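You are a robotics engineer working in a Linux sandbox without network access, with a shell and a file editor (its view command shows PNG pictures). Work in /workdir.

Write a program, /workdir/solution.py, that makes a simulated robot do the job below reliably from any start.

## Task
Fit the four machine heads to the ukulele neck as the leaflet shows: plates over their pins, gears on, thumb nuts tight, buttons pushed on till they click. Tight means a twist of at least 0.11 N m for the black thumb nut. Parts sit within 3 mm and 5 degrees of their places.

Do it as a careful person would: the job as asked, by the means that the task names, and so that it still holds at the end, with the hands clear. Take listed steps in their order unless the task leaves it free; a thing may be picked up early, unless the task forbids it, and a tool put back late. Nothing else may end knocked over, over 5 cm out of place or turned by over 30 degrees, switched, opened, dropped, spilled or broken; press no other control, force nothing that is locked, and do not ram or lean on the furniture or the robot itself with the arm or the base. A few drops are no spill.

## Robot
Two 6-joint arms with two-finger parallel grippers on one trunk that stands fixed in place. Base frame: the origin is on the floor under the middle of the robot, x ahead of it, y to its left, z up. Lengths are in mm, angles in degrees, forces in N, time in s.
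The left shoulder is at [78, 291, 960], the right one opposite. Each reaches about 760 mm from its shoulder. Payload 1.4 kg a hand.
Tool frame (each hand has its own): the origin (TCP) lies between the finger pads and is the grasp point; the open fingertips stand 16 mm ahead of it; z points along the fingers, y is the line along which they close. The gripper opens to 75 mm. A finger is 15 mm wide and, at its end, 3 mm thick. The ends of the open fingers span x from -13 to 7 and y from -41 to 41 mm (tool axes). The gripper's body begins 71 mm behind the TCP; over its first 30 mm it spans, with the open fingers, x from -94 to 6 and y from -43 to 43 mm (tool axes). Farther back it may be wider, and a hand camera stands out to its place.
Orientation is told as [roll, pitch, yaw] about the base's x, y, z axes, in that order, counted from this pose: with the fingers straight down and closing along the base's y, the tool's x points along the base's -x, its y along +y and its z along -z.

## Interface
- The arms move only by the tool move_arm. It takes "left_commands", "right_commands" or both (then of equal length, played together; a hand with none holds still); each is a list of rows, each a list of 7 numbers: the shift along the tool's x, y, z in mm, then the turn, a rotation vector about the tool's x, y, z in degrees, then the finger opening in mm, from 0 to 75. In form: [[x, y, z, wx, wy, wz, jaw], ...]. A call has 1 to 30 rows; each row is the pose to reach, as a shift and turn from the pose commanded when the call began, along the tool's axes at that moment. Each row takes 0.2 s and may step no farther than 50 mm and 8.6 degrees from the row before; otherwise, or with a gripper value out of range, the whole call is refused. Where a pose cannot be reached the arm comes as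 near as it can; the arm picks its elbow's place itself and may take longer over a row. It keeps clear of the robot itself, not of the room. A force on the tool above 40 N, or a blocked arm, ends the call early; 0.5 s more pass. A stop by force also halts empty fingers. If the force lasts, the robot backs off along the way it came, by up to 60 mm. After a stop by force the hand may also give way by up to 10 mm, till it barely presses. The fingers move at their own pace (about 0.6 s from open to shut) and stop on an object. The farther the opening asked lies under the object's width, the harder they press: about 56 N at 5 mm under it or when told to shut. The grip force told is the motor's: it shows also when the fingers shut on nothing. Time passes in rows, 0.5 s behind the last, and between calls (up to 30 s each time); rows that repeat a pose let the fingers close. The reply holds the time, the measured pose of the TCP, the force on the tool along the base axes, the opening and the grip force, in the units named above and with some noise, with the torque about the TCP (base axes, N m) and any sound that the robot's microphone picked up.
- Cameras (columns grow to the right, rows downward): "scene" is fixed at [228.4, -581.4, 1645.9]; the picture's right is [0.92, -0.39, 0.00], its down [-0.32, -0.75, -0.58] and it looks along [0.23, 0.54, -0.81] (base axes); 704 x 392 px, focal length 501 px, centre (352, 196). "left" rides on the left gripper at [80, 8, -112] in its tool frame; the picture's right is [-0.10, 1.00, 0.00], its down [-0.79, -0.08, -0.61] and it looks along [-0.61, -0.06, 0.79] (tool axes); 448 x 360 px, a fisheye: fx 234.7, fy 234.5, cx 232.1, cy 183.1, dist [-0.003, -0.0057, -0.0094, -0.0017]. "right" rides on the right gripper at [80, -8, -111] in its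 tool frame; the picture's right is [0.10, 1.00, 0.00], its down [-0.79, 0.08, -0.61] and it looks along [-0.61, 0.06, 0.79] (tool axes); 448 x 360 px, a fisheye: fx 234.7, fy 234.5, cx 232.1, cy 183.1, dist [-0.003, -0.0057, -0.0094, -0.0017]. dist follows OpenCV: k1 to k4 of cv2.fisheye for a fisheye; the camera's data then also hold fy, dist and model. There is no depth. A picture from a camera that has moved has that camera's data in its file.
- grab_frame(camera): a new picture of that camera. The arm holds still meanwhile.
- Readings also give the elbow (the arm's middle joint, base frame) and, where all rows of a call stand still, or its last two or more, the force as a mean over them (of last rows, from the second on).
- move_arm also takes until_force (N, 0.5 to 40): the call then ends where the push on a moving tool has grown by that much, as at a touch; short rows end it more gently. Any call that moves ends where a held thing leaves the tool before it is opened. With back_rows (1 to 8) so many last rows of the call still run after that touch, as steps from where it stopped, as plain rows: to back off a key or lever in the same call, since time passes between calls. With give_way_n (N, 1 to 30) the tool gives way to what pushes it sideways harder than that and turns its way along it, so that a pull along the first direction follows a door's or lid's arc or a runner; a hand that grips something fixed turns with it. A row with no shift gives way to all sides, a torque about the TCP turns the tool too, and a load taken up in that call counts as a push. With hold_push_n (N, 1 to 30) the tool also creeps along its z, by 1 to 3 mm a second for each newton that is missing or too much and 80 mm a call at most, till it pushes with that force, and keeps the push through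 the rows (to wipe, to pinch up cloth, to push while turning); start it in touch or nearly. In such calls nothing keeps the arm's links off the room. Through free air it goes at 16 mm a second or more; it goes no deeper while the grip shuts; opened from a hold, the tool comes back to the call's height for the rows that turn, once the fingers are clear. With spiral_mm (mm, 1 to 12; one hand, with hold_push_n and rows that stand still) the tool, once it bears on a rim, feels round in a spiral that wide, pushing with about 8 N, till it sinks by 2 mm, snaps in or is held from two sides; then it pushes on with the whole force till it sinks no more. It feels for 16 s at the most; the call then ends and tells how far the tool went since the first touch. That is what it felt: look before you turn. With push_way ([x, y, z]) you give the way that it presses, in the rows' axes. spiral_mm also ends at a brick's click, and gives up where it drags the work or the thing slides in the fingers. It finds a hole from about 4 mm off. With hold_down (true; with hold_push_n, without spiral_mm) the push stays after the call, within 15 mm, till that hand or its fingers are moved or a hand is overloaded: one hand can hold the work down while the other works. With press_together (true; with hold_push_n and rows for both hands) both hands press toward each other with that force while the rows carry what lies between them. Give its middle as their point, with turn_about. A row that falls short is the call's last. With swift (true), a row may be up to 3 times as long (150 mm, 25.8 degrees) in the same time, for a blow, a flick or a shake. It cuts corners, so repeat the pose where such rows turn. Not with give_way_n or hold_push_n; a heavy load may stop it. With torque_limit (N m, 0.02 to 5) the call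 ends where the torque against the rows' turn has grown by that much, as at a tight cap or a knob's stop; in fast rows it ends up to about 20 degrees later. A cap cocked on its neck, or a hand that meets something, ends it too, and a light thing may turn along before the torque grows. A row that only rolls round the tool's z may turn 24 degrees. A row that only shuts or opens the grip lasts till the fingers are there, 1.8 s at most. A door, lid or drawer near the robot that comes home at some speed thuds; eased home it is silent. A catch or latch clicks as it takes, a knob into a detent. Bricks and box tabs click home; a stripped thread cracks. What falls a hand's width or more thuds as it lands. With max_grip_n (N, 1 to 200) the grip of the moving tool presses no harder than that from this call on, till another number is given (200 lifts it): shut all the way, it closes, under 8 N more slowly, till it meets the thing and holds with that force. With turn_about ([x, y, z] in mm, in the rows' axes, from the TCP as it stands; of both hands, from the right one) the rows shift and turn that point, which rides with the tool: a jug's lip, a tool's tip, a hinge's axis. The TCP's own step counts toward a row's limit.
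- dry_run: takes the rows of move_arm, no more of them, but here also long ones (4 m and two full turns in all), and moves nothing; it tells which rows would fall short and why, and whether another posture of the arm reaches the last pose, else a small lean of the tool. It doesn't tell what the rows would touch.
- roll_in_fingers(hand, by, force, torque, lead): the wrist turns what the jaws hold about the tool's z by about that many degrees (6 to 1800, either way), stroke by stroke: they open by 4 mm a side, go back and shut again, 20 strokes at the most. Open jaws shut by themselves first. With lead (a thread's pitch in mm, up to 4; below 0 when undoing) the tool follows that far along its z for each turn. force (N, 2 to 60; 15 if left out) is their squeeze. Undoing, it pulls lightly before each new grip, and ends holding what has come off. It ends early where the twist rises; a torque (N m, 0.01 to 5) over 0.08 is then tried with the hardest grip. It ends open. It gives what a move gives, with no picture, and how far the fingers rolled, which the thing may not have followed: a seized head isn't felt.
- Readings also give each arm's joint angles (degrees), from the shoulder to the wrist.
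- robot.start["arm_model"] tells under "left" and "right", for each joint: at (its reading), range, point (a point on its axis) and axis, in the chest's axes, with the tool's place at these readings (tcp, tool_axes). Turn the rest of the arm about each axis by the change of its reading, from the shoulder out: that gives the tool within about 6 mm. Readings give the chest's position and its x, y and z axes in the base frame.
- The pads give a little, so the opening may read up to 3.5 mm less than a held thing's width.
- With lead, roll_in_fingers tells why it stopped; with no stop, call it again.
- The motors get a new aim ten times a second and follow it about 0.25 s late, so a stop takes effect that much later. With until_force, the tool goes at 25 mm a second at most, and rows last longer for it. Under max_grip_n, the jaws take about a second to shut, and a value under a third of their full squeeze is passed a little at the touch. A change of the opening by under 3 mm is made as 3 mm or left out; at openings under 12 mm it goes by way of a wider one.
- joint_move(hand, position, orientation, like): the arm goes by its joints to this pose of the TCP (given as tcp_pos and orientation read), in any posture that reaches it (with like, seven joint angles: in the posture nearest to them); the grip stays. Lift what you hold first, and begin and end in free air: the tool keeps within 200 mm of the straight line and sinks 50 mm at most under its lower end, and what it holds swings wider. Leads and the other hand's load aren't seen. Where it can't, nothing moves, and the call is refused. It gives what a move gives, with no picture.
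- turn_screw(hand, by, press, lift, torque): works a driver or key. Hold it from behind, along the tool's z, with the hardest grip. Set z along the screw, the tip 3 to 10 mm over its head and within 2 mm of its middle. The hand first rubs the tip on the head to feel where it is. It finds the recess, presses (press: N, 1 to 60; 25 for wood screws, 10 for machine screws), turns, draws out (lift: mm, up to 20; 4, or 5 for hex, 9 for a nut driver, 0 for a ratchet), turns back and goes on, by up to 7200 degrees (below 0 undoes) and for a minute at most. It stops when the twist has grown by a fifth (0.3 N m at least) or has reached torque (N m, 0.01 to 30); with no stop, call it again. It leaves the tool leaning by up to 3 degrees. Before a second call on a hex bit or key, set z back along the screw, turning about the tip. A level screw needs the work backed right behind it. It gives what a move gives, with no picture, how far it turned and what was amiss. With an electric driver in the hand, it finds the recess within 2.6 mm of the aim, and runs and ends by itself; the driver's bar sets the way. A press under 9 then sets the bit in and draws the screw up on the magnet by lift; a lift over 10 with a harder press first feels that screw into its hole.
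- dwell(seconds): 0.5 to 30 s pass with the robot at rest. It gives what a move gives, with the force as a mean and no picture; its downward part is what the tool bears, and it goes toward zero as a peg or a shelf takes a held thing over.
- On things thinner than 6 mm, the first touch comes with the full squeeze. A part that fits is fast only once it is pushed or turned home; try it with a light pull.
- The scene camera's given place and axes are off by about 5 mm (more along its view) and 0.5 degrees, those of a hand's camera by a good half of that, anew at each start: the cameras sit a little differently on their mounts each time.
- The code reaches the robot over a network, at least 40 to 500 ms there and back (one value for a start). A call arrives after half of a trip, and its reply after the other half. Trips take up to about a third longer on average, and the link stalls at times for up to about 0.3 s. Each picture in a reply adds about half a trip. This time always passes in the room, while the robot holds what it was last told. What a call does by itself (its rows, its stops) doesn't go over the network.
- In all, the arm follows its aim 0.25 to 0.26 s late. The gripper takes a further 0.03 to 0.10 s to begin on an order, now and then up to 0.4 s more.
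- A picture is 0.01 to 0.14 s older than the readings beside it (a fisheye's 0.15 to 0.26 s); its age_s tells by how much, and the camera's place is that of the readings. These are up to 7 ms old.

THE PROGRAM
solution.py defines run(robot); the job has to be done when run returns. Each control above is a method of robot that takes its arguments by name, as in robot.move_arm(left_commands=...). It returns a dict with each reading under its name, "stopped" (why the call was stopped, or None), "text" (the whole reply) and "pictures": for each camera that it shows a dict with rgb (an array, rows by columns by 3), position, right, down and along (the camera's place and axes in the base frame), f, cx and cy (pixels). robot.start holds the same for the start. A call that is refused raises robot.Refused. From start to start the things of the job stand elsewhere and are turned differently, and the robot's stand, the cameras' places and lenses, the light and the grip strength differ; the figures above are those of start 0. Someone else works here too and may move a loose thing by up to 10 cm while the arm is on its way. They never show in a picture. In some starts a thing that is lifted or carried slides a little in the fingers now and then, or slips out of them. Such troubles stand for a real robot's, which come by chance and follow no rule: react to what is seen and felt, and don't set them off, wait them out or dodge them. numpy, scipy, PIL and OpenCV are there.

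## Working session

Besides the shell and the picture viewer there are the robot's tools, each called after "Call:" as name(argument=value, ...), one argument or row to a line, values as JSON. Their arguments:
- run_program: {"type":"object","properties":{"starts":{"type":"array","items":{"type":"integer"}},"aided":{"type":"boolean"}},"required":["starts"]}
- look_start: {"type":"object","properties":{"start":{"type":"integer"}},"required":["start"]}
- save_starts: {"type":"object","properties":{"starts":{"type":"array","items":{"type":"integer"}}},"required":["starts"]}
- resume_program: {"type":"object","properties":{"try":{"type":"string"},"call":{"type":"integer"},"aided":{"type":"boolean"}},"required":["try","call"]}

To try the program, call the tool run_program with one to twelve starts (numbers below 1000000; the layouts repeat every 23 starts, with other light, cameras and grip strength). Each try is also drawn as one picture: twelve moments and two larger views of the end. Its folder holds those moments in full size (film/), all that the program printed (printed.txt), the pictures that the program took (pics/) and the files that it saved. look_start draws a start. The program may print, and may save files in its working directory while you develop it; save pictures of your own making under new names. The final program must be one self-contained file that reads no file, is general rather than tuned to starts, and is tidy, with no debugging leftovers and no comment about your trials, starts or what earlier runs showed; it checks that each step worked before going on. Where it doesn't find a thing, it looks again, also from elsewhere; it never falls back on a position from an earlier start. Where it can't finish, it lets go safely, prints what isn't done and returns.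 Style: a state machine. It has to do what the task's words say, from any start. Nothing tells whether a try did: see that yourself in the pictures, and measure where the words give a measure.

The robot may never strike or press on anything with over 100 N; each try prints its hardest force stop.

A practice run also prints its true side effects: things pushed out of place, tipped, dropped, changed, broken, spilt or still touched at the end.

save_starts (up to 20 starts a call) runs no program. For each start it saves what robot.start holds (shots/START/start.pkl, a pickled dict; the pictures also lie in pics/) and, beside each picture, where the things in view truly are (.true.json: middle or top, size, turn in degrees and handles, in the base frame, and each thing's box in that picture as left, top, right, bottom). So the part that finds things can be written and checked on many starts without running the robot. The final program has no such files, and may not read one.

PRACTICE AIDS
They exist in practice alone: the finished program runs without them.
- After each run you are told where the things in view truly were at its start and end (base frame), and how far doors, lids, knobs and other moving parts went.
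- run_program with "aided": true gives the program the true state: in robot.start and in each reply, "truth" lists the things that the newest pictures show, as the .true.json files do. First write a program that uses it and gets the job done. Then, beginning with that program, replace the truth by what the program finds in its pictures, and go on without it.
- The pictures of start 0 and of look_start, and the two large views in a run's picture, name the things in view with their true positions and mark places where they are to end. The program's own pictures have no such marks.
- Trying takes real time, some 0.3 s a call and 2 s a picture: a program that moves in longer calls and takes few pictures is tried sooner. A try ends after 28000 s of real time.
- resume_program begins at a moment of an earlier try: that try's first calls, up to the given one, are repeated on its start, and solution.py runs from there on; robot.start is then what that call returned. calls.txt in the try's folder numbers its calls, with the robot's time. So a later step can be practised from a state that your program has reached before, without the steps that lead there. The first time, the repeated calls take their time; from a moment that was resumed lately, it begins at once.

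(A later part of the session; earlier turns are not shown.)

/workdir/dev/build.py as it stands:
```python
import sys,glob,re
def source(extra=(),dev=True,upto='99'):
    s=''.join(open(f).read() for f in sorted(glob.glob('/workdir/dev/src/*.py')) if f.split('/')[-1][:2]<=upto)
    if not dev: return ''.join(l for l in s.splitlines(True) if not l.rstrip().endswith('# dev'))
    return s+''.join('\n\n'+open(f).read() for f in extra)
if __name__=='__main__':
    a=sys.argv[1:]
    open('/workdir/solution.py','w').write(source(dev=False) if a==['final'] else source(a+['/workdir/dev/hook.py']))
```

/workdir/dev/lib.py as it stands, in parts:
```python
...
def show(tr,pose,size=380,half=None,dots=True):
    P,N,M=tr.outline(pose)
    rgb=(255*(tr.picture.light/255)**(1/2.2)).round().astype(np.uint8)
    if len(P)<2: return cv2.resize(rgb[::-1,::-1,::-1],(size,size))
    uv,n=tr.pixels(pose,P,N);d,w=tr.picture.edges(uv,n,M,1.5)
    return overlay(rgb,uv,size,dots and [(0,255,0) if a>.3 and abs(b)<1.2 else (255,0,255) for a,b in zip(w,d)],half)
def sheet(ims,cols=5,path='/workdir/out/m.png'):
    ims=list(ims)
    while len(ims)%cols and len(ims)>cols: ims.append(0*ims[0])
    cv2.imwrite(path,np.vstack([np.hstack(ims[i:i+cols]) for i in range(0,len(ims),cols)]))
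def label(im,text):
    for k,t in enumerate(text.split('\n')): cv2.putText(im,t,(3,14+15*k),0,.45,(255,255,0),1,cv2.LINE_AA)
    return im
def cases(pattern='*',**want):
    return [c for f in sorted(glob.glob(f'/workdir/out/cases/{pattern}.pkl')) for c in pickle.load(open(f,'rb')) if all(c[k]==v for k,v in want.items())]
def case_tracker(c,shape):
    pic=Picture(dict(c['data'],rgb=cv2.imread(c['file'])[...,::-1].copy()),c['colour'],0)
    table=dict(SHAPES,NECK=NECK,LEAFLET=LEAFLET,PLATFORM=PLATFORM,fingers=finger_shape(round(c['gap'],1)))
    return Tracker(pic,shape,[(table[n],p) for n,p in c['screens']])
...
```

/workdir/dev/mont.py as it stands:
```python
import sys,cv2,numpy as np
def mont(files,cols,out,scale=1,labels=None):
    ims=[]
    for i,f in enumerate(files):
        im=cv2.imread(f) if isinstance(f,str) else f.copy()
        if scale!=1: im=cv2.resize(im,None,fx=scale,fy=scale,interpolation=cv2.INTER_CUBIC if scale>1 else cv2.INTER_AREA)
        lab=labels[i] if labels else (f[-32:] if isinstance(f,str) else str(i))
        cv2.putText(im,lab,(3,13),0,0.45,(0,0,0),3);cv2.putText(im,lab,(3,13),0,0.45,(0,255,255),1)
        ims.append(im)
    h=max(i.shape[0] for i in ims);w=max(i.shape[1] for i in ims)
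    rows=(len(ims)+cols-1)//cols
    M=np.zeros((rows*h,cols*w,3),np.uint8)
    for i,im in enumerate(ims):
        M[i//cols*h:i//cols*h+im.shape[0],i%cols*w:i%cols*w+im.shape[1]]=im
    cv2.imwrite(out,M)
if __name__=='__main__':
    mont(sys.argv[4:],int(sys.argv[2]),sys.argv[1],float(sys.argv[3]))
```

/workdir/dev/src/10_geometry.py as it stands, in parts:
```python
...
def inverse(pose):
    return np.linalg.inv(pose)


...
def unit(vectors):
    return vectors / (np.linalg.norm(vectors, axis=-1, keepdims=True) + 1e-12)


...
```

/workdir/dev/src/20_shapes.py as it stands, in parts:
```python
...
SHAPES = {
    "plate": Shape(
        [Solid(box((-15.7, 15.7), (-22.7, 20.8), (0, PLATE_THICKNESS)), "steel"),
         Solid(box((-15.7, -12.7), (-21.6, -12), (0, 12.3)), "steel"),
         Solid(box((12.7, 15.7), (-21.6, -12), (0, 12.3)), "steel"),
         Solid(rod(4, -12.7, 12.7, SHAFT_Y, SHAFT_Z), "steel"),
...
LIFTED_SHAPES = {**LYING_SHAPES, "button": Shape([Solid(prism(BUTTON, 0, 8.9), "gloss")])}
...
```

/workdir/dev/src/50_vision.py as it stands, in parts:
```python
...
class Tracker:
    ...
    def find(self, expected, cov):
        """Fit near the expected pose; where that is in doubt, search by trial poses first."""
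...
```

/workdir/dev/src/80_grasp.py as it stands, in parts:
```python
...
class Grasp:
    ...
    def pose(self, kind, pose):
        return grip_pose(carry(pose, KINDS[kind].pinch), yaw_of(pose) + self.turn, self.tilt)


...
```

Call:
run_program(
  starts=[23,31,37,41],
  aided=true,
)

```text
start 23: the program ran to its end; ended at 2603 s after 920 calls; force stops 0; side effects: none; picture: runs/029_start23/film.png
truly, at the start (base frame, mm): machine head middle [460.0, -7.0, 746.0], turned -80.0 degrees; brass gear middle [596.0, -118.0, 744.0], turned 20.0 degrees; machine head middle [416.0, -94.0, 746.0], turned -85.0 degrees; brass gear middle [430.0, 139.0, 744.0], turned 40.0 degrees; machine head middle [391.0, -170.0, 746.0], turned -99.0 degrees; brass gear middle [319.0, 33.0, 744.0], turned -169.0 degrees; machine head middle [460.0, -239.0, 746.0], turned -95.0 degrees; brass gear middle [682.0, 237.0, 744.0], turned 16.0 degrees; tuning button middle [480.0, 186.0, 744.0], turned -77.0 degrees; black thumb nut middle [612.0, 193.0, 745.0], turned -126.0 degrees; tuning button middle [373.0, 116.0, 744.0], turned -91.0 degrees; black thumb nut middle [574.0, 133.0, 745.0], turned -55.0 degrees; tuning button middle [473.0, 68.0, 744.0], turned -105.0 degrees; black thumb nut middle [515.0, 114.0, 745.0], turned -21.0 degrees; tuning button middle [377.0, 37.0, 744.0], turned -64.0 degrees; lamp jewel middle [402.0, 280.0, 751.0], turned -90.0 degrees
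truly, at the end (base frame, mm): machine head middle [579.0, -23.0, 797.0], turned 91.0 degrees; brass gear middle [568.0, -25.0, 797.0], turned -6.0 degrees; machine head middle [510.0, 42.0, 796.0], turned -90.0 degrees; brass gear middle [522.0, -24.0, 797.0], turned 71.0 degrees; machine head middle [510.0, -25.0, 796.0], turned -91.0 degrees; brass gear middle [522.0, 44.0, 797.0], turned -114.0 degrees; machine head middle [580.0, 44.0, 796.0], turned 89.0 degrees; brass gear middle [568.0, 44.0, 797.0], turned -37.0 degrees; tuning button middle [478.0, 27.0, 797.0], turned -90.0 degrees; black thumb nut middle [522.0, 44.0, 806.0], turned -125.0 degrees; tuning button middle [612.0, 60.0, 797.0], turned 89.0 degrees; black thumb nut middle [522.0, -24.0, 806.0], turned -98.0 degrees; tuning button middle [343.0, -107.0, 744.0], turned -119.0 degrees; black thumb nut middle [568.0, 44.0, 806.0], turned -38.0 degrees; tuning button middle [478.0, -40.0, 797.0], turned -91.0 degrees; fuse cap middle [402.0, 338.0, 749.0], turned -90.0 degrees
pick: the fingers did not close on the brass gear
search: no thumb nut is to be seen
search: no thumb nut is to be seen
search: no thumb nut is to be seen
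Not done: thumb nut 4, tuning button 4
cpu 167

start 31: the program ran to its end; ended at 1907 s after 681 calls; force stops 2, the hardest at 43 N; side effects: none; picture: runs/029_start31/film.png
truly, at the start (base frame, mm): machine head middle [303.0, -122.0, 746.0], turned -88.0 degrees; brass gear middle [379.0, -52.0, 744.0], turned 172.0 degrees; machine head middle [329.0, -190.0, 746.0], turned -107.0 degrees; brass gear middle [324.0, 88.0, 744.0], turned 101.0 degrees; machine head middle [312.0, -277.0, 746.0], turned -97.0 degrees; brass gear middle [394.0, -198.0, 744.0], turned 110.0 degrees; machine head middle [374.0, -419.0, 746.0], turned -86.0 degrees; brass gear middle [380.0, 70.0, 744.0], turned 141.0 degrees; tuning button middle [273.0, 142.0, 744.0], turned -78.0 degrees; black thumb nut middle [334.0, 40.0, 745.0], turned 66.0 degrees; tuning button middle [272.0, 80.0, 744.0], turned -120.0 degrees; black thumb nut middle [336.0, 147.0, 745.0], turned 107.0 degrees; tuning button middle [365.0, -111.0, 744.0], turned -82.0 degrees; black thumb nut middle [227.0, 36.0, 745.0], turned 84.0 degrees; tuning button middle [261.0, -63.0, 744.0], turned -93.0 degrees; lamp jewel middle [302.0, 230.0, 751.0], turned -90.0 degrees
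truly, at the end (base frame, mm): machine head middle [479.0, -5.0, 797.0], turned 90.0 degrees; brass gear middle [468.0, -7.0, 797.0], turned 160.0 degrees; machine head middle [410.0, -75.0, 796.0], turned -90.0 degrees; brass gear middle [422.0, -6.0, 797.0], turned 25.0 degrees; machine head middle [410.0, -7.0, 796.0], turned -90.0 degrees; brass gear middle [468.0, -74.0, 797.0], turned -94.0 degrees; machine head middle [480.0, -74.0, 797.0], turned 88.0 degrees; brass gear middle [422.0, -74.0, 797.0], turned 109.0 degrees; black thumb nut middle [497.0, -46.0, 745.0], turned -86.0 degrees; tuning button middle [273.0, 142.0, 744.0], turned -78.0 degrees; black thumb nut middle [422.0, -74.0, 806.0], turned 42.0 degrees; tuning button middle [272.0, 80.0, 744.0], turned -120.0 degrees; black thumb nut middle [422.0, -6.0, 806.0], turned 96.0 degrees; tuning button middle [365.0, -111.0, 744.0], turned -82.0 degrees; black thumb nut middle [227.0, 36.0, 745.0], turned 84.0 degrees; tuning button middle [261.0, -63.0, 744.0], turned -93.0 degrees
run_down: the thumb nut is not between the fingers
check: the thumb nut has come off
slide_out: the thumb nut has not come along
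pick: the fingers did not close on the thumb nut
pick: the fingers did not close on the thumb nut
slide_out: the right arm ended early: stopped in row 18 (right hand): the force on the tool passed its limit at 43 N (the readings are from after the stop); the commanded pose is now the measured one
find_again: the right arm ended early: stopped in row 6 (right hand): the force on the tool passed its limit at 40 N (the readings are from after the stop); the commanded pose is now the measured one
approach: no hand can take the thumb nut
approach: no hand can take the thumb nut
approach: no hand can take the thumb nut
Not done: thumb nut 3, thumb nut 4, tuning button 1, tuning button 2, tuning button 3, tuning button 4
cpu 159

start 37: the program ran to its end; ended at 2699 s after 923 calls; force stops 0; side effects: none; picture: runs/029_start37/film.png
truly, at the start (base frame, mm): machine head middle [300.0, -339.0, 746.0], turned -124.0 degrees; brass gear middle [397.0, -275.0, 744.0], turned -161.0 degrees; machine head middle [218.0, -360.0, 746.0], turned -155.0 degrees; brass gear middle [521.0, -134.0, 744.0], turned -135.0 degrees; machine head middle [175.0, -438.0, 746.0], turned -135.0 degrees; brass gear middle [348.0, -117.0, 744.0], turned -73.0 degrees; machine head middle [111.0, -538.0, 746.0], turned -154.0 degrees; brass gear middle [196.0, -294.0, 744.0], turned -133.0 degrees; black thumb nut middle [567.0, -211.0, 745.0], turned 21.0 degrees; tuning button middle [421.0, -123.0, 744.0], turned -145.0 degrees; black thumb nut middle [450.0, -74.0, 745.0], turned 66.0 degrees; tuning button middle [420.0, -201.0, 744.0], turned -157.0 degrees; black thumb nut middle [498.0, -216.0, 745.0], turned 177.0 degrees; tuning button middle [365.0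, -228.0, 744.0], turned -124.0 degrees; black thumb nut middle [472.0, 16.0, 745.0], turned -28.0 degrees; tuning button middle [277.0, -258.0, 744.0], turned -115.0 degrees
truly, at the end (base frame, mm): machine head middle [427.0, -295.0, 796.0], turned -135.0 degrees; brass gear middle [468.0, -336.0, 797.0], turned 163.0 degrees; machine head middle [430.0, -391.0, 796.0], turned 45.0 degrees; brass gear middle [387.0, -351.0, 797.0], turned -109.0 degrees; machine head middle [477.0, -343.0, 796.0], turned 45.0 degrees; brass gear middle [436.0, -303.0, 797.0], turned -50.0 degrees; machine head middle [378.0, -343.0, 796.0], turned -135.0 degrees; brass gear middle [420.0, -383.0, 797.0], turned -153.0 degrees; black thumb nut middle [387.0, -351.0, 806.0], turned -8.0 degrees; tuning button middle [345.0, -332.0, 797.0], turned -135.0 degrees; black thumb nut middle [420.0, -383.0, 806.0], turned -68.0 degrees; tuning button middle [393.0, -284.0, 797.0], turned -135.0 degrees; black thumb nut middle [436.0, -303.0, 806.0], turned 98.0 degrees; tuning button middle [511.0, -354.0, 797.0], turned 45.0 degrees; black thumb nut middle [468.0, -335.0, 806.0], turned -147.0 degrees; tuning button middle [463.0, -402.0, 797.0], turned 45.0 degrees
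bring: the right arm ended early: stopped in row 4 (right hand): the held thing left the tool; the commanded pose is now the measured one
put_on: the brass gear does not go down its post
slide_out: the brass gear has not come along
All four machine heads are fitted.
cpu 134

start 41: the program ran to its end; ended at 2450 s after 920 calls; force stops 0; side effects: none; picture: runs/029_start41/film.png
truly, at the start (base frame, mm): machine head middle [460.0, 139.0, 746.0], turned -41.0 degrees; brass gear middle [540.0, 454.0, 744.0], turned -48.0 degrees; machine head middle [535.0, 119.0, 746.0], turned -43.0 degrees; brass gear middle [487.0, 406.0, 744.0], turned 93.0 degrees; machine head middle [579.0, 59.0, 746.0], turned -41.0 degrees; brass gear middle [329.0, 269.0, 744.0], turned -141.0 degrees; machine head middle [631.0, -52.0, 746.0], turned -52.0 degrees; brass gear middle [509.0, 189.0, 744.0], turned 8.0 degrees; black thumb nut middle [210.0, 279.0, 745.0], turned -132.0 degrees; tuning button middle [320.0, 148.0, 744.0], turned -41.0 degrees; black thumb nut middle [450.0, 429.0, 745.0], turned -129.0 degrees; tuning button middle [262.0, 226.0, 744.0], turned -28.0 degrees; black thumb nut middle [409.0, 273.0, 745.0], turned -5.0 degrees; tuning button middle [450.0, 212.0, 744.0], turned -62.0 degrees; black thumb nut middle [394.0, 220.0, 745.0], turned -118.0 degrees; tuning button middle [363.0, 123.0, 744.0], turned -27.0 degrees
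truly, at the end (base frame, mm): machine head middle [436.0, 286.0, 796.0], turned -46.0 degrees; brass gear middle [476.0, 327.0, 797.0], turned -172.0 degrees; machine head middle [485.0, 237.0, 797.0], turned -44.0 degrees; brass gear middle [493.0, 246.0, 797.0], turned -23.0 degrees; machine head middle [532.0, 288.0, 796.0], turned 136.0 degrees; brass gear middle [444.0, 294.0, 797.0], turned 152.0 degrees; machine head middle [484.0, 336.0, 796.0], turned 135.0 degrees; brass gear middle [525.0, 279.0, 797.0], turned 51.0 degrees; black thumb nut middle [525.0, 279.0, 806.0], turned 140.0 degrees; tuning button middle [543.0, 322.0, 797.0], turned 136.0 degrees; black thumb nut middle [444.0, 294.0, 806.0], turned -108.0 degrees; tuning button middle [425.0, 252.0, 797.0], turned -46.0 degrees; black thumb nut middle [477.0, 327.0, 806.0], turned -57.0 degrees; tuning button middle [398.0, 66.0, 744.0], turned -166.0 degrees; black thumb nut middle [505.0, 267.0, 798.0], turned -80.0 degrees; tuning button middle [495.0, 369.0, 797.0], turned 135.0 degrees
run_down: the thumb nut is not between the fingers
check: the thumb nut sits amiss
pick: the fingers did not close on the thumb nut
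check: the thumb nut sits amiss
pick: the thumb nut has gone
run_down: the thumb nut is not between the fingers
run_down: the thumb nut is not between the fingers
check: the thumb nut sits amiss
Not done: thumb nut 2, tuning button 2
cpu 125
```

```bash
cd /workdir; cat dev/n.sh dev/pics.py dev/slips.py | head -60; for s in 23 31 37 41; do echo == $s; grep -n "TROUBLE\|PLAN nut\|STATE straighten" runs/029_start$s/notes.txt | cut -c1-170; done
```

```text
#!/bin/bash
# n.sh RUN from to [exclude-pattern]
awk -v a=$2 -v b=$3 '{n=substr($1,2)+0; if(n>=a&&n<=b) print}' /workdir/runs/$1/notes.txt | grep -vE "${4:-zzzz}" | sed -E 's/ t=[0-9]+\]/]/; s/ +/ /g' | cut -c1-150
"python3 dev/pics.py RUN half call ... -> crops round the fingertips"
from lib import *
d=glob.glob(f'/workdir/runs/{sys.argv[1]}*')[0];h=int(sys.argv[2]);start,log=pickle.load(open(d+'/log.pkl','rb'))
files=sorted((f for f in glob.glob(d+'/pics/*.png') if '/000_' not in f),key=lambda f:int(f.split('/')[-1].split('_')[0]))
calls=[n for n,l in enumerate(log,1) if l[0]=='grab_frame'];ims=[]
for a in sys.argv[3:]:
    k=min(range(len(calls)),key=lambda i:abs(calls[i]-int(a)));im=cv2.imread(files[k])[...,::-1]
    ims.append(label(overlay(im,np.array([[232,168.]]),300 if h<150 else 375,False,h),str(calls[k])))
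sheet(ims,5 if h<150 else 4)
from lib import *
for d in sorted(glob.glob(f'/workdir/runs/{sys.argv[1]}*')):
    start,log=pickle.load(open(d+'/log.pkl','rb'))
    for n,l in enumerate(log):
        s=l[2].get('stopped')
        if s and 'left the tool' in s:
            side='left' if 'left hand' in s else 'right'
            k=max(i for i in range(n) if log[i][2].get(side+'_finger_force',99)<15)+1
            print(d.split('/')[-1],n+1,s[:32],'gripped at',k+1,'gap',log[k][2][side+'_finger_gap'])
            for i in [i for i in range(k,n+1) if log[i][0]=='move_arm']: print('    ',i+1,log[i][0][:4],round(log[i][2]['t']-log[k][2]['t'],1),np.round(np.subtract(log[i][2][side+'_tcp_pos'],log[k][2][side+'_tcp_pos'])),len(log[i][1].get(side+'_commands',[])) if isinstance(log[i][1],dict) else '')
== 23
109:[142 t=449] TROUBLE the fingers did not close on the brass gear
432:[389 t=1083] PLAN nut 0 [600.07 203.65 745.04] left 0.0 20.0 True 6.27 3.13 [515.51  51.65 800.01] 1.06
517:[449 t=1280] STATE straighten
568:[492 t=1394] PLAN nut 1 [564.53 143.8  745.33] left 345.0 20.0 True 8.18 4.27 [516.82 -16.03 800.41] -13.99
641:[541 t=1546] STATE straighten
738:[620 t=1726] PLAN nut 2 [504.91 121.93 745.62] left 285.0 40.0 True 10.74 5.94 [561.4   52.74 800.78] 1.01
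844:[687 t=1926] STATE straighten
== 31
54:[86 t=295] PLAN nut aside [ 433.7  -490.44  748.19] left 0.0 -30.0 True inf inf [415.5  -16.38 802.98] 58.7
359:[313 t=888] PLAN nut 0 [332.36 139.41 746.83] left 0.0 10.0 True 4.6 2.3 [416.87 -15.77 801.74] -1.26
460:[405 t=1124] PLAN nut 1 [328.48  32.44 747.09] right 0.0 10.0 True 4.6 2.3 [415.33 -83.7  802.02] -1.23
521:[456 t=1260] STATE straighten
584:[522 t=1430] PLAN nut 2 [649.42 140.06 746.77] left 0.0 35.0 True 8.77 4.38 [462.67 -16.9  801.78] -106.24
631:[560 t=1545] TROUBLE the thumb nut is not between the fingers
649:[576 t=1582] PLAN nut aside [463.23 -44.67 811.1 ] right 195.0 10.0 False 13.29 2.39 [294.   -12.   740.68] -150.0
664:[587 t=1618] PLAN nut aside [477.37 -53.25 798.85] right 75.0 10.0 False 13.29 2.39 [294.  -12.  740.7] -30.0
670:[590 t=1631] PLAN nut aside [478.82 -59.91 807.63] right 30.0 10.0 False 13.2 2.3 [294.   -12.   740.75] 15.0
686:[605 t=1670] TROUBLE the thumb nut has not come along
695:[611 t=1687] PLAN nut aside [475.78 -51.73 798.5 ] right 75.0 15.0 False 14.31 3.0 [294.   -12.   740.68] -15.0
706:[620 t=1714] PLAN nut aside [476.76 -52.23 797.91] right 75.0 10.0 False 13.78 2.88 [294.   -12.   740.59] -30.0
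715:[626 t=1731] TROUBLE the fingers did not close on the thumb nut
724:[635 t=1756] PLAN nut aside [472.93 -47.57 802.75] right 345.0 10.0 False 13.72 2.82 [294.  -12.  740.6] 60.0
737:[644 t=1787] PLAN nut aside [480.2  -52.79 797.7 ] right 315.0 15.0 False 14.78 3.46 [294.   -12.   740.64] 105.0
748:[653 t=1814] PLAN nut aside [475.   -77.58 793.63] right 270.0 10.0 False 17.0 6.1 [294.   -12.   740.68] 135.0
756:[659 t=1830] TROUBLE the fingers did not close on the thumb nut
765:[669 t=1857] PLAN nut 2 [  63.21 -443.46  745.58] left 0.0 -30.0 True inf inf [461.39 -16.24 800.61] 73.9
768:[671 t=1873] TROUBLE the right arm ended early: stopped in row 18 (right hand): the force on the tool passed its limit at 43 N (the readings are from after the stop);
771:[672 t=1875] TROUBLE the right arm ended early: stopped in row 6 (right hand): the force on the tool passed its limit at 40 N (the readings are from after the stop); 
775:[672 t=1875] PLAN nut 2 [481.05 -81.88 745.58] left 0.0 -30.0 True inf inf [461.39 -16.24 800.61] 73.9
777:[672 t=1875] TROUBLE no hand can take the thumb nut
786:[681 t=1907] PLAN nut 2 [ 456.65 -208.37  745.53] left 0.0 -30.0 True inf inf [461.39 -16.23 800.55] 73.9
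788:[681 t=1907] TROUBLE no hand can take the thumb nut
792:[681 t=1907] PLAN nut 2 [ 456.65 -208.37  745.53] left 0.0 -30.0 True inf inf [461.39 -16.23 800.55] 73.9
794:[681 t=1907] TROUBLE no hand can take the thumb nut
== 37
82:[91 t=296] TROUBLE the right arm ended early: stopped in row 4 (right hand): the held thing left the tool; the commanded pose is now the measured one
306:[266 t=816] TROUBLE the brass gear does not go down its post
354:[303 t=937] TROUBLE the brass gear has not come along
394:[330 t=1012] PLAN nut 0 [ 496.29 -218.93  748.87] right 0.0 10.0 True 4.6 2.3 [ 431.23 -303.27  803.88] -45.84
455:[380 t=1156] STATE straighten
517:[443 t=1328] PLAN nut 1 [ 565.13 -214.59  748.02] right 315.0 10.0 True 4.85 2.55 [ 382.49 -350.78  803.08] -0.89
586:[487 t=1483] STATE straighten
640:[529 t=1612] PLAN nut 2 [475.46  15.49 748.03] right 0.0 15.0 True 5.43 2.72 [ 463.3  -336.66  803.15] -90.93
698:[579 t=1755] STATE straighten
758:[639 t=1904] PLAN nut 3 [450.69 -75.26 747.93] right 0.0 10.0 True 4.6 2.3 [ 414.52 -383.97  803.02] -105.97
844:[718 t=2130] STATE straighten
858:[733 t=2174] STATE straighten
== 41
63:[88 t=277] PLAN nut aside [402.52 275.31 745.05] left 240.0 -10.0 False 17.83 5.59 [390.   168.   740.05] 0.0
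366:[314 t=862] PLAN nut 0 [441.63 434.44 744.85] left 0.0 10.0 True 4.6 2.3 [438.3  298.86 799.88] 45.34
443:[383 t=1046] STATE straighten
494:[431 t=1146] PLAN nut 1 [388.51 221.02 743.98] left 255.0 10.0 True 4.6 2.3 [486.64 251.18 799.02] 150.39
549:[483 t=1301] TROUBLE the thumb nut is not between the fingers
560:[488 t=1310] PLAN nut 1 [495.84 250.52 816.39] left 0.0 10.0 True 4.75 2.45 [486.64 250.88 799.86] 60.37
566:[493 t=1324] TROUBLE the fingers did not close on the thumb nut
577:[498 t=1333] PLAN nut 1 [491.67 252.35 821.26] left 210.0 5.0 True 4.93 2.55 [486.64 250.88 799.82] -149.62
582:[502 t=1346] TROUBLE the thumb nut has gone
614:[534 t=1449] TROUBLE the thumb nut is not between the fingers
644:[561 t=1528] TROUBLE the thumb nut is not between the fingers
661:[571 t=1554] PLAN nut 2 [388.99 167.1  744.13] left 0.0 10.0 True 5.38 2.3 [470.54 331.39 799.26] -14.63
723:[621 t=1683] STATE straighten
792:[689 t=1834] PLAN nut 3 [203.03 279.22 744.11] left 60.0 -30.0 False 28.21 13.92 [441.    24.   739.11] 165.0
805:[704 t=1876] PLAN nut 3 [440.58  24.79 745.  ] left 15.0 10.0 True 4.79 2.3 [518.75 283.49 800.17] 0.43
```

```bash
cd /workdir && bash dev/n.sh 029_start31 535 576 "see neck|straddle"; echo; bash dev/n.sh 029_start41 446 500 "see neck|straddle"
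```

```text
[536] see nut* ok sup 0.96 n 28 sur 1.3 [ 0.86 -0.74 -0.22 -0.39 2.45 0. ]
[536] line up [-0.72 -1.09 9.54 -0.56 2.26 0.23]
[538] see nut* ok sup 0.82 n 28 sur 1.2 [ 3.01 0.5 -1.37 -0.18 -1.28 -0.01]
[538] line up [ 2.24 0.47 -0.61 -0.18 -1.41 -0.12]
[540] see nut ok sup 0.73 n 26 sur 0.9 [ 1.08 -0.21 -0.53 -0.22 -0.69 -0. ]
[540] line up [ 0.52 -0.72 -1.4 -0.44 -0.69 -0.13]
[542] see nut ok sup 0.81 n 27 sur 0.9 [ 0.94 -0.03 -0.53 0.34 -0.13 -0. ]
[542] line up [-0.16 -0.51 -3.01 0.14 -0. 0.03]
[543] STATE put_on
[544] lower 6 3 [-0.7 -0.06 6.58 0.01 0.15 0.02] [-0.3 0.4 2.8]
[544] STATE release
[546] STATE check
[547] see nut* ok sup 0.62 n 26 sur 3.5 [-4.45 6.08 -5.41 -3.3 -5.52 0.11]
[547] AFTER nut [-1.75 4.47 -0.23 -3.72 -5.9 0. ]
[549] see nut NO sup 0.08 n 24 sur 0.4 [-0.07 0.08 0.14 -0.02 -0. -0.01]
[551] see nut ok sup 0.52 n 25 sur 5.5 [-5.24 4.45 -3.42 0.26 0.39 0.17]
[551] AFTER nut [-0.11 0.57 5.94 -0.11 0.04 -0. ]
[551] ARC right 5.0 [120 -48]
[551] STATE run_down
[554] see nut NO sup 0.08 n 25 sur 0.4 [-0.13 0.09 0.08 -0.02 -0.01 -0. ]
[554] see plate ok sup 0.74 n 94 sur 2.5 [ 0.55 -1.13 -0.23 0.02 0.02 0.04]
[554] HEIGHT 5.94 0 skew 3 [ 0.47 -0.97 -0.08 -0.01 0.01 -0.02]
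[557] see nut NO sup 0.12 n 25 sur 0.1 [-0.02 0.05 -0. -0.01 -0.01 -0. ]
[557] see plate ok sup 0.71 n 110 sur 1.7 [-0.33 -0.83 0.02 0.05 0.08 0.84]
[557] HEIGHT 5.94 0 skew 3 [-0.31 -0.63 0.02 0.01 0.05 0.85]
[559] STROKE gap 9.8 None [ 0.8 -1.1 3.7] [0.03 0. 0. ] 0.84 None
[560] TROUBLE the thumb nut is not between the fingers
[560] STATE recover
[562] STATE choose
[562] STATE check
[563] see nut NO sup 0.00 n 26 sur 0.0 [ 0.02 0.01 -0.01 -0. 0. 0. ]
[565] see nut NO sup 0.11 n 27 sur 1.2 [-0.03 0.52 -0.23 -0.09 -0.04 -0.03]
[567] see nut NO sup 0.00 n 26 sur 0.0 [-0. -0. 0. 0. -0. -0.]
[569] see nut NO sup 0.00 n 23 sur 0.0 [0. 0. 0. 0. 0. 0.]
[576] FOUND ('nut', 0.86, 463.0, -45.0) ('nut', 0.82, 482.0, -55.0)
[576] STATE choose
[576] STATE approach
[576] PLAN nut aside [463.23 -44.67 811.1 ] right 195.0 10.0 False 13.29 2.39 [294. -12. 740.68] -150.0
[576] SLIDE 7.51 [-10.72 8.68 5.89]
[576] STATE slide_out

[446] see nut ok sup 0.94 n 17 sur 1.1 [ 1.18 -0.01 -1.3 -0.15 1.27 -0.01]
[446] line up [-0.48 1.34 -2.5 0.16 1.09 0.06]
[448] see nut ok sup 0.76 n 17 sur 0.4 [ 0.4 0.01 -0.38 0.12 0.33 0. ]
[448] line up [-0.67 0.41 -0.19 0.19 0.39 -0.04]
[448] STATE put_on
[449] lower 6 3 [ 0.42 0.09 5.92 -0.2 -0.15 0.04] [-0.7 -1.1 2.7]
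[449] STATE release
[451] STATE check
[452] see nut* ok sup 0.52 n 27 sur 2.6 [ 1.5 3.97 7.05 2.4 1.53 -0.02]
[452] AFTER nut [ 1.39 3.9 13.34 2.4 1.54 0. ]
[454] see nut NO sup 0.04 n 24 sur 0.3 [ 0.14 -0.04 -0.02 0. 0.03 0.01]
[456] see nut NO sup 0.00 n 25 sur 0.0 [ 0. 0. 0. 0. -0. -0.]
[458] see nut NO sup 0.20 n 25 sur 1.0 [-0.36 -0.16 0.26 0.01 -0.08 -0.02]
[465] FOUND ('nut', 0.95, 389.0, 168.0)
[472] FOUND ('nut', 0.98, 390.0, 168.0)
[472] ARC left 0.0 [ 84 -96]
[472] STATE run_down
[475] see nut NO sup 0.12 n 25 sur 0.1 [ 0.04 -0.03 -0. 0.01 0. 0. ]
[475] see plate ok sup 0.72 n 96 sur 0.8 [ 0.12 0.14 -0.15 0.01 -0. 1.68]
[475] HEIGHT 6.2 0 skew 3 [ 0.12 0.11 -0.02 0. -0. 1.68]
[478] see nut NO sup 0.12 n 26 sur 0.5 [ 0.11 -0.2 0.04 0.04 0.03 0.01]
[478] see plate ok sup 0.96 n 94 sur 1.7 [ 0.7 -0.56 0.01 -0.02 0.02 0.42]
[478] HEIGHT 6.2 0 skew 3 [ 0.57 -0.45 0.01 -0.01 0.01 0.38]
[481] STROKE gap 0.0 None [-1.7 -0.5 1.4] [-0.02 -0.02 0.01] 0.73 None
[483] TROUBLE the thumb nut is not between the fingers
[483] STATE recover
[485] STATE choose
[485] STATE check
[486] see nut* ok sup 0.80 n 15 sur 5.0 [ 6.09 -5.75 13.35 4.2 3.78 0.01]
[486] AFTER nut [ 6.73 -5.21 18.4 3.89 3.79 -0. ]
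[488] see nut* ok sup 0.61 n 23 sur 4.7 [ 5.65 -6.54 5.47 7.76 2.61 -0.01]
[488] AFTER nut [ 5.99 -6.18 11.57 7.03 2.55 -0. ]
[488] STATE approach
[488] PLAN nut 1 [495.84 250.52 816.39] left 0.0 10.0 True 4.75 2.45 [486.64 250.88 799.86] 60.37
[489] STATE pick
[491] see nut* ok sup 0.58 n 19 sur 3.9 [ 1.4 11.7 -1.21 -6.92 -0.12 -0.04]
[492] pick off [ 0.14 -0.21 -0. -0.1 0.04 -0.01]
[493] gap 0.0 43.0
[493] TROUBLE the fingers did not close on the thumb nut
[493] STATE recover
[495] STATE choose
[495] STATE check
[496] see nut* ok sup 0.62 n 26 sur 4.3 [ 2.75 6.97 9.88 -6.41 0.01 -0.01]
[496] AFTER nut [ 3.07 6.74 15.77 -6.48 0.04 0. ]
[498] see nut* ok sup 0.85 n 27 sur 3.3 [ 4.88 -2.39 9.55 1.95 0.88 0. ]
[498] AFTER nut [ 4.5 -2.39 16.45 1.75 0.98 -0. ]
[498] STATE approach
[498] PLAN nut 1 [491.67 252.35 821.26] left 210.0 5.0 True 4.93 2.55 [486.64 250.88 799.82] -149.62
[500] STATE pick
```

```bash
cd /workdir && cat > dev/nuthist.py <<'EOF'
"python3 dev/nuthist.py RUN from to name-part -> true places of things near the headstock by call"
from lib import *
d=glob.glob(f'/workdir/runs/{sys.argv[1]}*')[0];a,b=int(sys.argv[2]),int(sys.argv[3]);start,log=pickle.load(open(d+'/log.pkl','rb'));last=None
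for n,l in enumerate(log,1):
    if a<=n<=b and l[2].get('truth'):
        T=[(t['centre'],t['size'],t['yaw']) for t in l[2]['truth'] if sys.argv[4] in t['name'] and (t['centre'][2]>760 or len(sys.argv)>5)]
        if T!=last: print(n,*[f"{np.round(c).astype(int).tolist()}{np.round(s).astype(int).tolist()}{y:.0f}".replace(' ','') for c,s,y in T])
        last=T
EOF
python3 dev/nuthist.py 029_start31 524 576 nut; python3 dev/nuthist.py 029_start41 433 460 nut; python3 dev/pics.py 029_start31 45 529 532 536 538 540 542 547 549 551 554; cp out/m.png out/a.png;  python3 dev/pics.py 029_start41 45 436 439 442 444 446 448 452 454 456 475; python3 -c "
import cv2,numpy as np
cv2.imwrite('out/m.png',np.vstack([cv2.imread('out/a.png'),cv2.imread('out/m.png')]))"
```

```text
524 [422,-74,806][18,18,10]42 [422,-6,806][18,18,10]96
532 [654,155,771][18,18,10]14 [422,-74,806][18,18,10]42 [422,-6,806][18,18,10]96
533 [654,155,772][18,18,10]14 [422,-74,806][18,18,10]42 [422,-6,806][18,18,10]96
534 [469,-5,830][18,18,10]-92 [422,-74,806][18,18,10]42 [422,-6,806][18,18,10]96
535 [467,-7,826][18,18,10]-92 [422,-74,806][18,18,10]42 [422,-6,806][18,18,10]96
537 [468,-7,817][18,18,10]-92 [422,-74,806][18,18,10]42 [422,-6,806][18,18,10]96
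539 [468,-4,816][18,18,10]-92 [422,-74,806][18,18,10]42 [422,-6,806][18,18,10]96
541 [469,-3,815][18,18,10]-92 [422,-74,806][18,18,10]42 [422,-6,806][18,18,10]96
543 [468,-4,818][18,18,10]-92 [422,-74,806][18,18,10]42 [422,-6,806][18,18,10]96
544 [469,-4,814][18,18,10]-92 [422,-74,806][18,18,10]42 [422,-6,806][18,18,10]96
545 [476,2,811][18,18,10]-47 [422,-74,806][18,18,10]42 [422,-6,806][18,18,10]96
546 [477,1,810][18,18,10]-45 [422,-74,806][18,18,10]42 [422,-6,806][18,18,10]96
558 [474,1,809][18,18,10]-59 [422,-74,806][18,18,10]42 [422,-6,806][18,18,10]96
559 [472,-17,810][18,18,10]132 [422,-74,806][18,18,10]42 [422,-6,806][18,18,10]96
560 [485,-42,798][18,18,10]-105 [422,-74,806][18,18,10]42 [422,-6,806][18,18,10]96
433 [444,294,806][18,18,10]-108
440 [444,294,806][18,18,10]-108 [390,221,775][18,18,10]-118
442 [444,294,806][18,18,10]-108 [492,244,828][18,18,10]31
443 [444,294,806][18,18,10]-108 [492,246,829][18,18,10]32
445 [444,294,806][18,18,10]-108 [489,246,816][18,18,10]31
447 [444,294,806][18,18,10]-108 [489,245,818][18,18,10]31
449 [444,294,806][18,18,10]-108 [493,248,814][18,18,10]11
450 [444,294,806][18,18,10]-108 [505,267,798][18,18,10]-80
```

View /workdir/out/m.png

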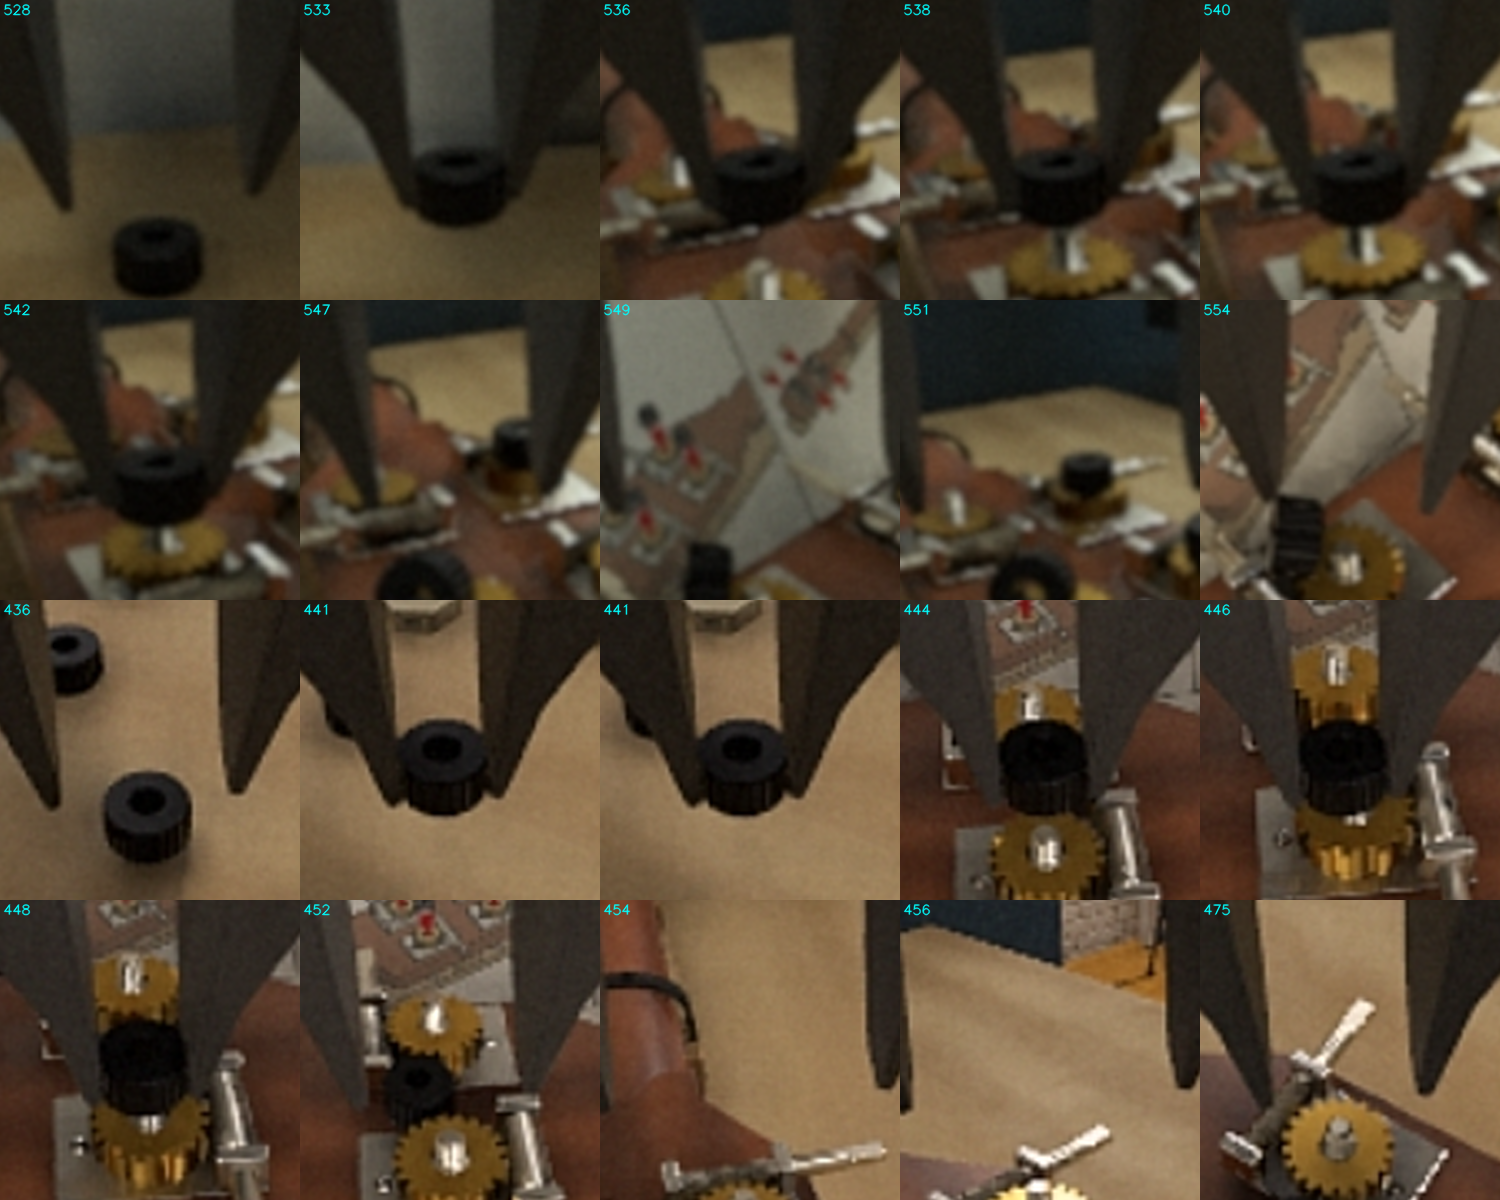

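```bash
cd /workdir && cat dev/replay.py | head -40; time (for s in 23 31 37 41; do echo 029_start$s; done | xargs -P2 -I{} sh -c 'SOL={} python3 dev/cases.py'); ls out/cases
```

```text
from lib import *
import lib,glob
class End(BaseException): pass
class Replay:
    class Refused(Exception): pass
    def __init__(s,run,until=None):
        s.dir=glob.glob(f'/workdir/runs/{run}*')[0];s.start,s.log=pickle.load(open(s.dir+'/log.pkl','rb'));s.n=0;s.until=until or len(s.log)
        s.files=sorted((f for f in glob.glob(s.dir+'/pics/*.png') if '/000_' not in f),key=lambda f:int(f.split('/')[-1].split('_')[0]));s.k=0
        assert len(s.files)==sum(l[0]=='grab_frame' for l in s.log),len(s.files)
    def __getattr__(s,name):
        def call(**k):
            if s.n>=s.until: raise End('end')
            nm,kw,r=s.log[s.n];s.n+=1
            if nm!=name: raise End(f'call {s.n}: {name} but was {nm}')
            if 'refused' in r: raise s.Refused(r['refused'])
            r=dict(r)
            if r.get('pictures'): r['pictures']={c:dict(p,rgb=cv2.imread(s.files[s.k])[...,::-1].copy()) for c,p in r['pictures'].items()};s.k+=1
            return r
        return call
def replay(run,body,until=None,verbose=False):
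    "returns robot, traces; robot.shop is the Shop"
    r=Replay(run,until);T=[]
    def tr(tag,*a): T.append((r.n,tag,*a))
    lib.trace=tr
    lib.note=(lambda *a:print(r.n,*a)) if verbose else (lambda *a:None)
    init=Shop.__init__
    def keep(s,rob): r.shop=s;init(s,rob)
    Shop.__init__=keep
    try: body(r)
    except End as e: print('replay:',e,r.n)
    except Trouble as e: print('trouble',e,r.n)
    finally: Shop.__init__=init
    return r,T
def script(path):
    exec(open(path).read(),lib.__dict__);return lib.run
run_down: the thumb nut is not between the fingers
check: the thumb nut has come off
slide_out: the thumb nut has not come along
pick: the fingers did not close on the thumb nut
pick: the fingers did not close on the thumb nut
slide_out: the right arm ended early: stopped in row 18 (right hand): the force on the tool passed its limit at 43 N (the readings are from after the stop); the commanded pose is now the measured one
find_again: the right arm ended early: stopped in row 6 (right hand): the force on the tool passed its limit at 40 N (the readings are from after the stop); the commanded pose is now the measured one
approach: no hand can take the thumb nut
approach: no hand can take the thumb nut
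approach: no hand can take the thumb nut
Not done: thumb nut 3, thumb nut 4, tuning button 1, tuning button 2, tuning button 3, tuning button 4
029_start31 338
pick: the fingers did not close on the brass gear
search: no thumb nut is to be seen
search: no thumb nut is to be seen
search: no thumb nut is to be seen
Not done: thumb nut 4, tuning button 4
029_start23 465
run_down: the thumb nut is not between the fingers
check: the thumb nut sits amiss
pick: the fingers did not close on the thumb nut
check: the thumb nut sits amiss
pick: the thumb nut has gone
run_down: the thumb nut is not between the fingers
run_down: the thumb nut is not between the fingers
check: the thumb nut sits amiss
Not done: thumb nut 2, tuning button 2
029_start41 476
bring: the right arm ended early: stopped in row 4 (right hand): the held thing left the tool; the commanded pose is now the measured one
put_on: the brass gear does not go down its post
slide_out: the brass gear has not come along
All four machine heads are fitted.
029_start37 455
021_start0.pkl
021_start14.pkl
021_start16.pkl
021_start5.pkl
027_start13.pkl
027_start2.pkl
027_start6.pkl
028_start25.pkl
028_start29.pkl
028_start30.pkl
028_start33.pkl
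029_start23.pkl
029_start31.pkl
029_start37.pkl
029_start41.pkl
real	4m45.735s
user	9m9.348s
sys	0m12.158s
```

```bash
cd /workdir && cat > dev/inhand.py <<'EOF'
"per carry: pixel shift of the held part against its as-taken pose, in each picture"
from lib import *
kind=sys.argv[1]
for f in sorted(glob.glob('out/cases/02[89]*.pkl')):
    groups={}
    for c in pickle.load(open(f,'rb')):
        if c['where']=='hand' and c['kind']==kind: groups.setdefault(c['hold'].tobytes(),{}).setdefault(c['call'],c)
    for g in groups.values():
        out=[]
        for c in g.values():
            t=case_tracker(c,LIFTED_SHAPES.get(kind,SHAPES[kind]));e=inverse(c['camera'])@c['hand']@c['hold']
            cov=np.diag(np.square([2,2,2,.5,.5,.5 if kind=='plate' else 0.01]));ray=np.r_[unit(inverse(e)[:3,3]),0,0,0]
            P=np.eye(6)-np.outer(ray,ray);cov=P@cov@P+.01*np.outer(ray,ray)
            s=t.find(e,cov);d=(s.pose[:3,3]-e[:3,3]);u=unit(e[:3,3]);ex=unit(np.cross([0,1,0],u));ey=np.cross(u,ex)
            out.append(f"{d@ey:.1f}/{d@ex:.1f}"+('?' if s.support<.6 else '')+'*'*c['shifted'])
        print(f[-14:-4].replace('_start',''),list(g)[0],*out[:9])
EOF
python3 dev/inhand.py nut; python3 dev/inhand.py gear
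```

```text
2825 67 -0.5/-0.1
2825 304 -0.2/-0.2 -0.1/-0.0
2825 411 1.0/-1.0 -4.2/3.4?* 2.2/0.4?*
2825 484 0.4/-0.0 0.4/-0.2 0.4/-0.0 0.4/-0.2
2825 507 0.5/0.2 0.5/0.3
2825 678 0.1/0.1 -0.0/-0.1 -0.1/-0.1 -0.2/-0.1
2829 327 0.5/-0.4 0.5/-0.0 0.4/-0.2
2829 428 1.4/0.7 1.7/0.2
2829 521 4.8/0.4? 1.5/3.5?* 1.3/-0.2*
2829 542 0.8/-0.5 0.8/-0.5
2829 614 -0.1/-0.1 -0.1/-0.1 -0.1/-0.1
2830 378 0.2/0.1 0.2/0.0 0.2/0.2
2830 451 0.6/-0.1 0.6/-0.2 0.5/-0.2
2830 525 -0.3/-0.1 -0.2/-0.2 -0.2/-0.1
2830 612 0.2/0.0 0.4/-0.0
2833 126 1.6/0.1
2833 406 -0.2/-0.3 -0.0/-0.3
2833 479 0.3/-0.2 0.2/0.2 0.6/-0.4
2833 579 0.3/0.1 0.4/0.1 0.1/-0.1
2833 656 0.1/0.3 0.1/0.0
2923 399 2.0/0.1 2.1/-0.1 2.1/-0.3
2923 501 0.4/0.0 0.2/-0.4 0.4/0.2
2923 630 1.2/0.1 1.2/-0.2 0.9/-0.9? 1.1/-2.7?
2931 324 0.2/-0.0 -0.0/-1.0 0.3/0.1
2931 415 0.8/-0.0 0.7/-0.2 0.9/-0.2
2931 533 0.1/-0.2 0.4/-0.4* 0.2/-0.4* 0.2/-0.6 0.1/-0.3
2937 339 0.7/-0.1 0.7/-0.1 0.7/-0.6*
2937 453 0.6/-0.2 0.3/-0.9* 0.6/-0.3
2937 538 0.9/0.0 1.0/-0.0 0.9/-0.1
2937 648 -0.1/-0.1 -0.1/-0.0 -0.1/0.1
2941 97 0.9/0.0 0.8/0.1
2941 323 -0.2/0.0 -0.2/-0.3* -0.3/0.0
2941 441 0.4/0.0 0.3/-0.4* 0.4/0.1 0.5/0.1
2941 580 -0.3/-0.1 -0.3/-0.5 -0.3/0.0 -0.3/-0.1 -0.3/0.0
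2941 698 0.5/-0.0 -0.1/0.0*
2941 713 0.2/-0.0 0.2/-0.1 0.2/0.0 0.2/-0.0
2825 91 -1.4/0.0?*
2825 214 -0.6/0.1 -0.3/-0.0
2825 233 -0.3/0.8? -0.5/0.5
2825 263 1.6/0.5 1.3/-0.2 1.2/0.2
2825 285 0.3/-0.2 0.5/-0.2
2829 196 0.8/-0.1 0.7/-0.1 0.6/-0.1
2829 247 0.4/-0.6 0.4/-0.3 0.5/-0.1
2829 283 0.3/-0.0 0.2/-0.1
2829 305 0.4/0.3 0.4/-0.1
2830 295 0.6/0.1 0.4/-0.0 0.5/-0.0
2830 316 0.1/-0.0 0.1/0.1
2830 335 -0.1/0.0 -0.2/-0.1 -0.1/-0.0
2830 358 -0.1/-0.1 -0.1/-0.1
2833 308 0.1/-0.1 0.1/-0.1
2833 328 -0.5/0.1 -0.6/0.4
2833 347 1.2/0.1 1.0/0.2
2833 384 1.3/-0.2 1.3/-0.1 1.2/-0.1
2923 295 -0.4/-0.1 -0.2/-0.2 -0.3/-0.0 -0.3/-0.1
2923 319 0.5/-0.1 0.5/-0.1 0.4/-0.1 0.5/-0.1
2923 341 -6.4/-0.2 -6.6/-0.4 0.5/0.1
2923 379 0.2/-0.1 0.1/-0.0 0.1/-0.1
2931 233 0.5/-0.0 0.6/0.1 0.3/-0.2
2931 255 -0.1/-0.0 0.3/0.2 -0.4/0.1*
2931 274 0.7/0.1 0.7/-0.2 0.6/-0.2
2931 293 -6.9/-0.2? -1.9/-0.1? -7.0/-0.7? -7.0/-1.2? -7.1/-2.1? -7.2/-2.1?
2937 212 0.1/0.0 0.5/0.1 0.4/0.0
2937 232 -0.1/0.0 0.2/0.1 0.2/0.1
2937 253 -7.1/1.2* -7.1/0.6? -6.9/0.5 -7.3/1.4
2937 284 0.5/-0.2 0.6/-0.3 0.6/-0.5
2937 319 0.3/0.0 0.5/-0.2 0.2/0.1
2941 230 -0.3/-0.2 -0.3/-0.2 -0.3/-0.3
2941 252 1.3/0.0 1.2/0.1 1.1/0.0
2941 284 0.5/-0.0 0.6/-0.2 0.9/0.5*
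2941 304 -0.0/-0.6? -0.5/1.9? -1.3/1.6?
```

```bash
cd /workdir && cat > dev/t3.py <<'EOF'
from lib import *
ims=[]
for a in sys.argv[1:]:
    run,call,kind=a.split(':');cs=[c for c in cases('0'+run[:2]+'_start'+run[2:]) if c['kind']==kind and c['where']=='hand'];c=min(cs,key=lambda c:abs(c['call']-int(call)))
    t=case_tracker(c,LIFTED_SHAPES.get(kind,SHAPES[kind]));e=inverse(c['camera'])@c['hand']@c['hold']
    ims.append(label(show(t,e,300,40 if kind!='plate' else 70),f"{run} {c['call']} as taken"))
sheet(ims,5)
EOF
python3 dev/t3.py 2923:341:gear 2931:293:gear 2931:298:gear 2937:253:gear 2937:258:gear 2941:304:gear 2941:252:gear 2833:384:gear 2825:263:gear 2825:91:gear 2825:411:nut 2825:413:nut 2829:521:nut 2829:525:nut 2923:399:nut 2829:428:nut 2833:126:nut 2923:630:nut 2923:637:nut 2937:538:nut; bash dev/n.sh 029_start37 244 266 "see neck"
```

```text
[246] see gear ok sup 0.54 n 65 sur 0.6 [-0.83 1.61 0.03 0. 0.01 0.02]
[246] confirm gear 0.72 0.49 [ 0.11 -0.2 0. 0. 0. 0. ] True
[246] STATE pick
[248] see gear ok sup 0.55 n 69 sur 0.6 [-0.14 0.22 -0.08 0.02 0.03 0.01]
[249] touch -0.38
[250] pick off [ 0.99 -1.49 0.43 0.35 0.13 -0.11]
[251] gap 22.4 58.2
[253] see gear* ok sup 0.70 n 71 sur 2.9 [-5.4 -0.15 -5.19 0.34 -1.03 0. ]
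[253] STATE bring
[256] see gear ok sup 0.53 n 72 sur 0.8 [-0.53 -0.07 0.08 0.06 0.49 0. ]
[256] line up [-1.29 -1.06 12.94 -0.02 0.44 -0.07]
[258] see gear ok sup 0.62 n 68 sur 0.3 [ 0.15 0.02 -0.05 0.1 -0.15 -0. ]
[258] line up [-1.38 -0.03 0.19 0.19 -0.08 -0.05]
[258] STATE put_on
[259] lower 11 0 [-1.16 0.32 11.03 0.01 0.12 0.12] [-1.3 -0.9 -0.4]
[260] lower 4.6 0 [ 2.77 -2.6 10.2 -0.42 -0.93 0.05] [-0.4 -0.7 0.6]
[261] coax 0 [ 0.9 3.79 9.91 0.83 -0.45 0.36] [-0.7 -0.6 1. ]
[262] coax 1 [ 0.24 -2.63 10.06 -0.4 -0.26 -0.32] [-0.3 -0.9 3.9]
[263] coax 2 [ 3.27 0.67 10.03 0.15 -0.84 0.47] [-0.5 0.6 2.7]
[264] coax 3 [ 0.32 1.82 9.87 0.49 -0.37 -0.01] [-1. 0.3 3.5]
[265] coax 4 [ 1.59 -12.06 6.94 -2.58 -0.32 -0.95] [ 2.4 -0.7 -0.2]
[266] coax 5 [ 5.26 -9.03 8.76 -2.16 -1.02 -0.19] [ 3.4 -1.1 0.1]
[266] TROUBLE the brass gear does not go down its post
[266] STATE recover
[266] STATE put_back
```

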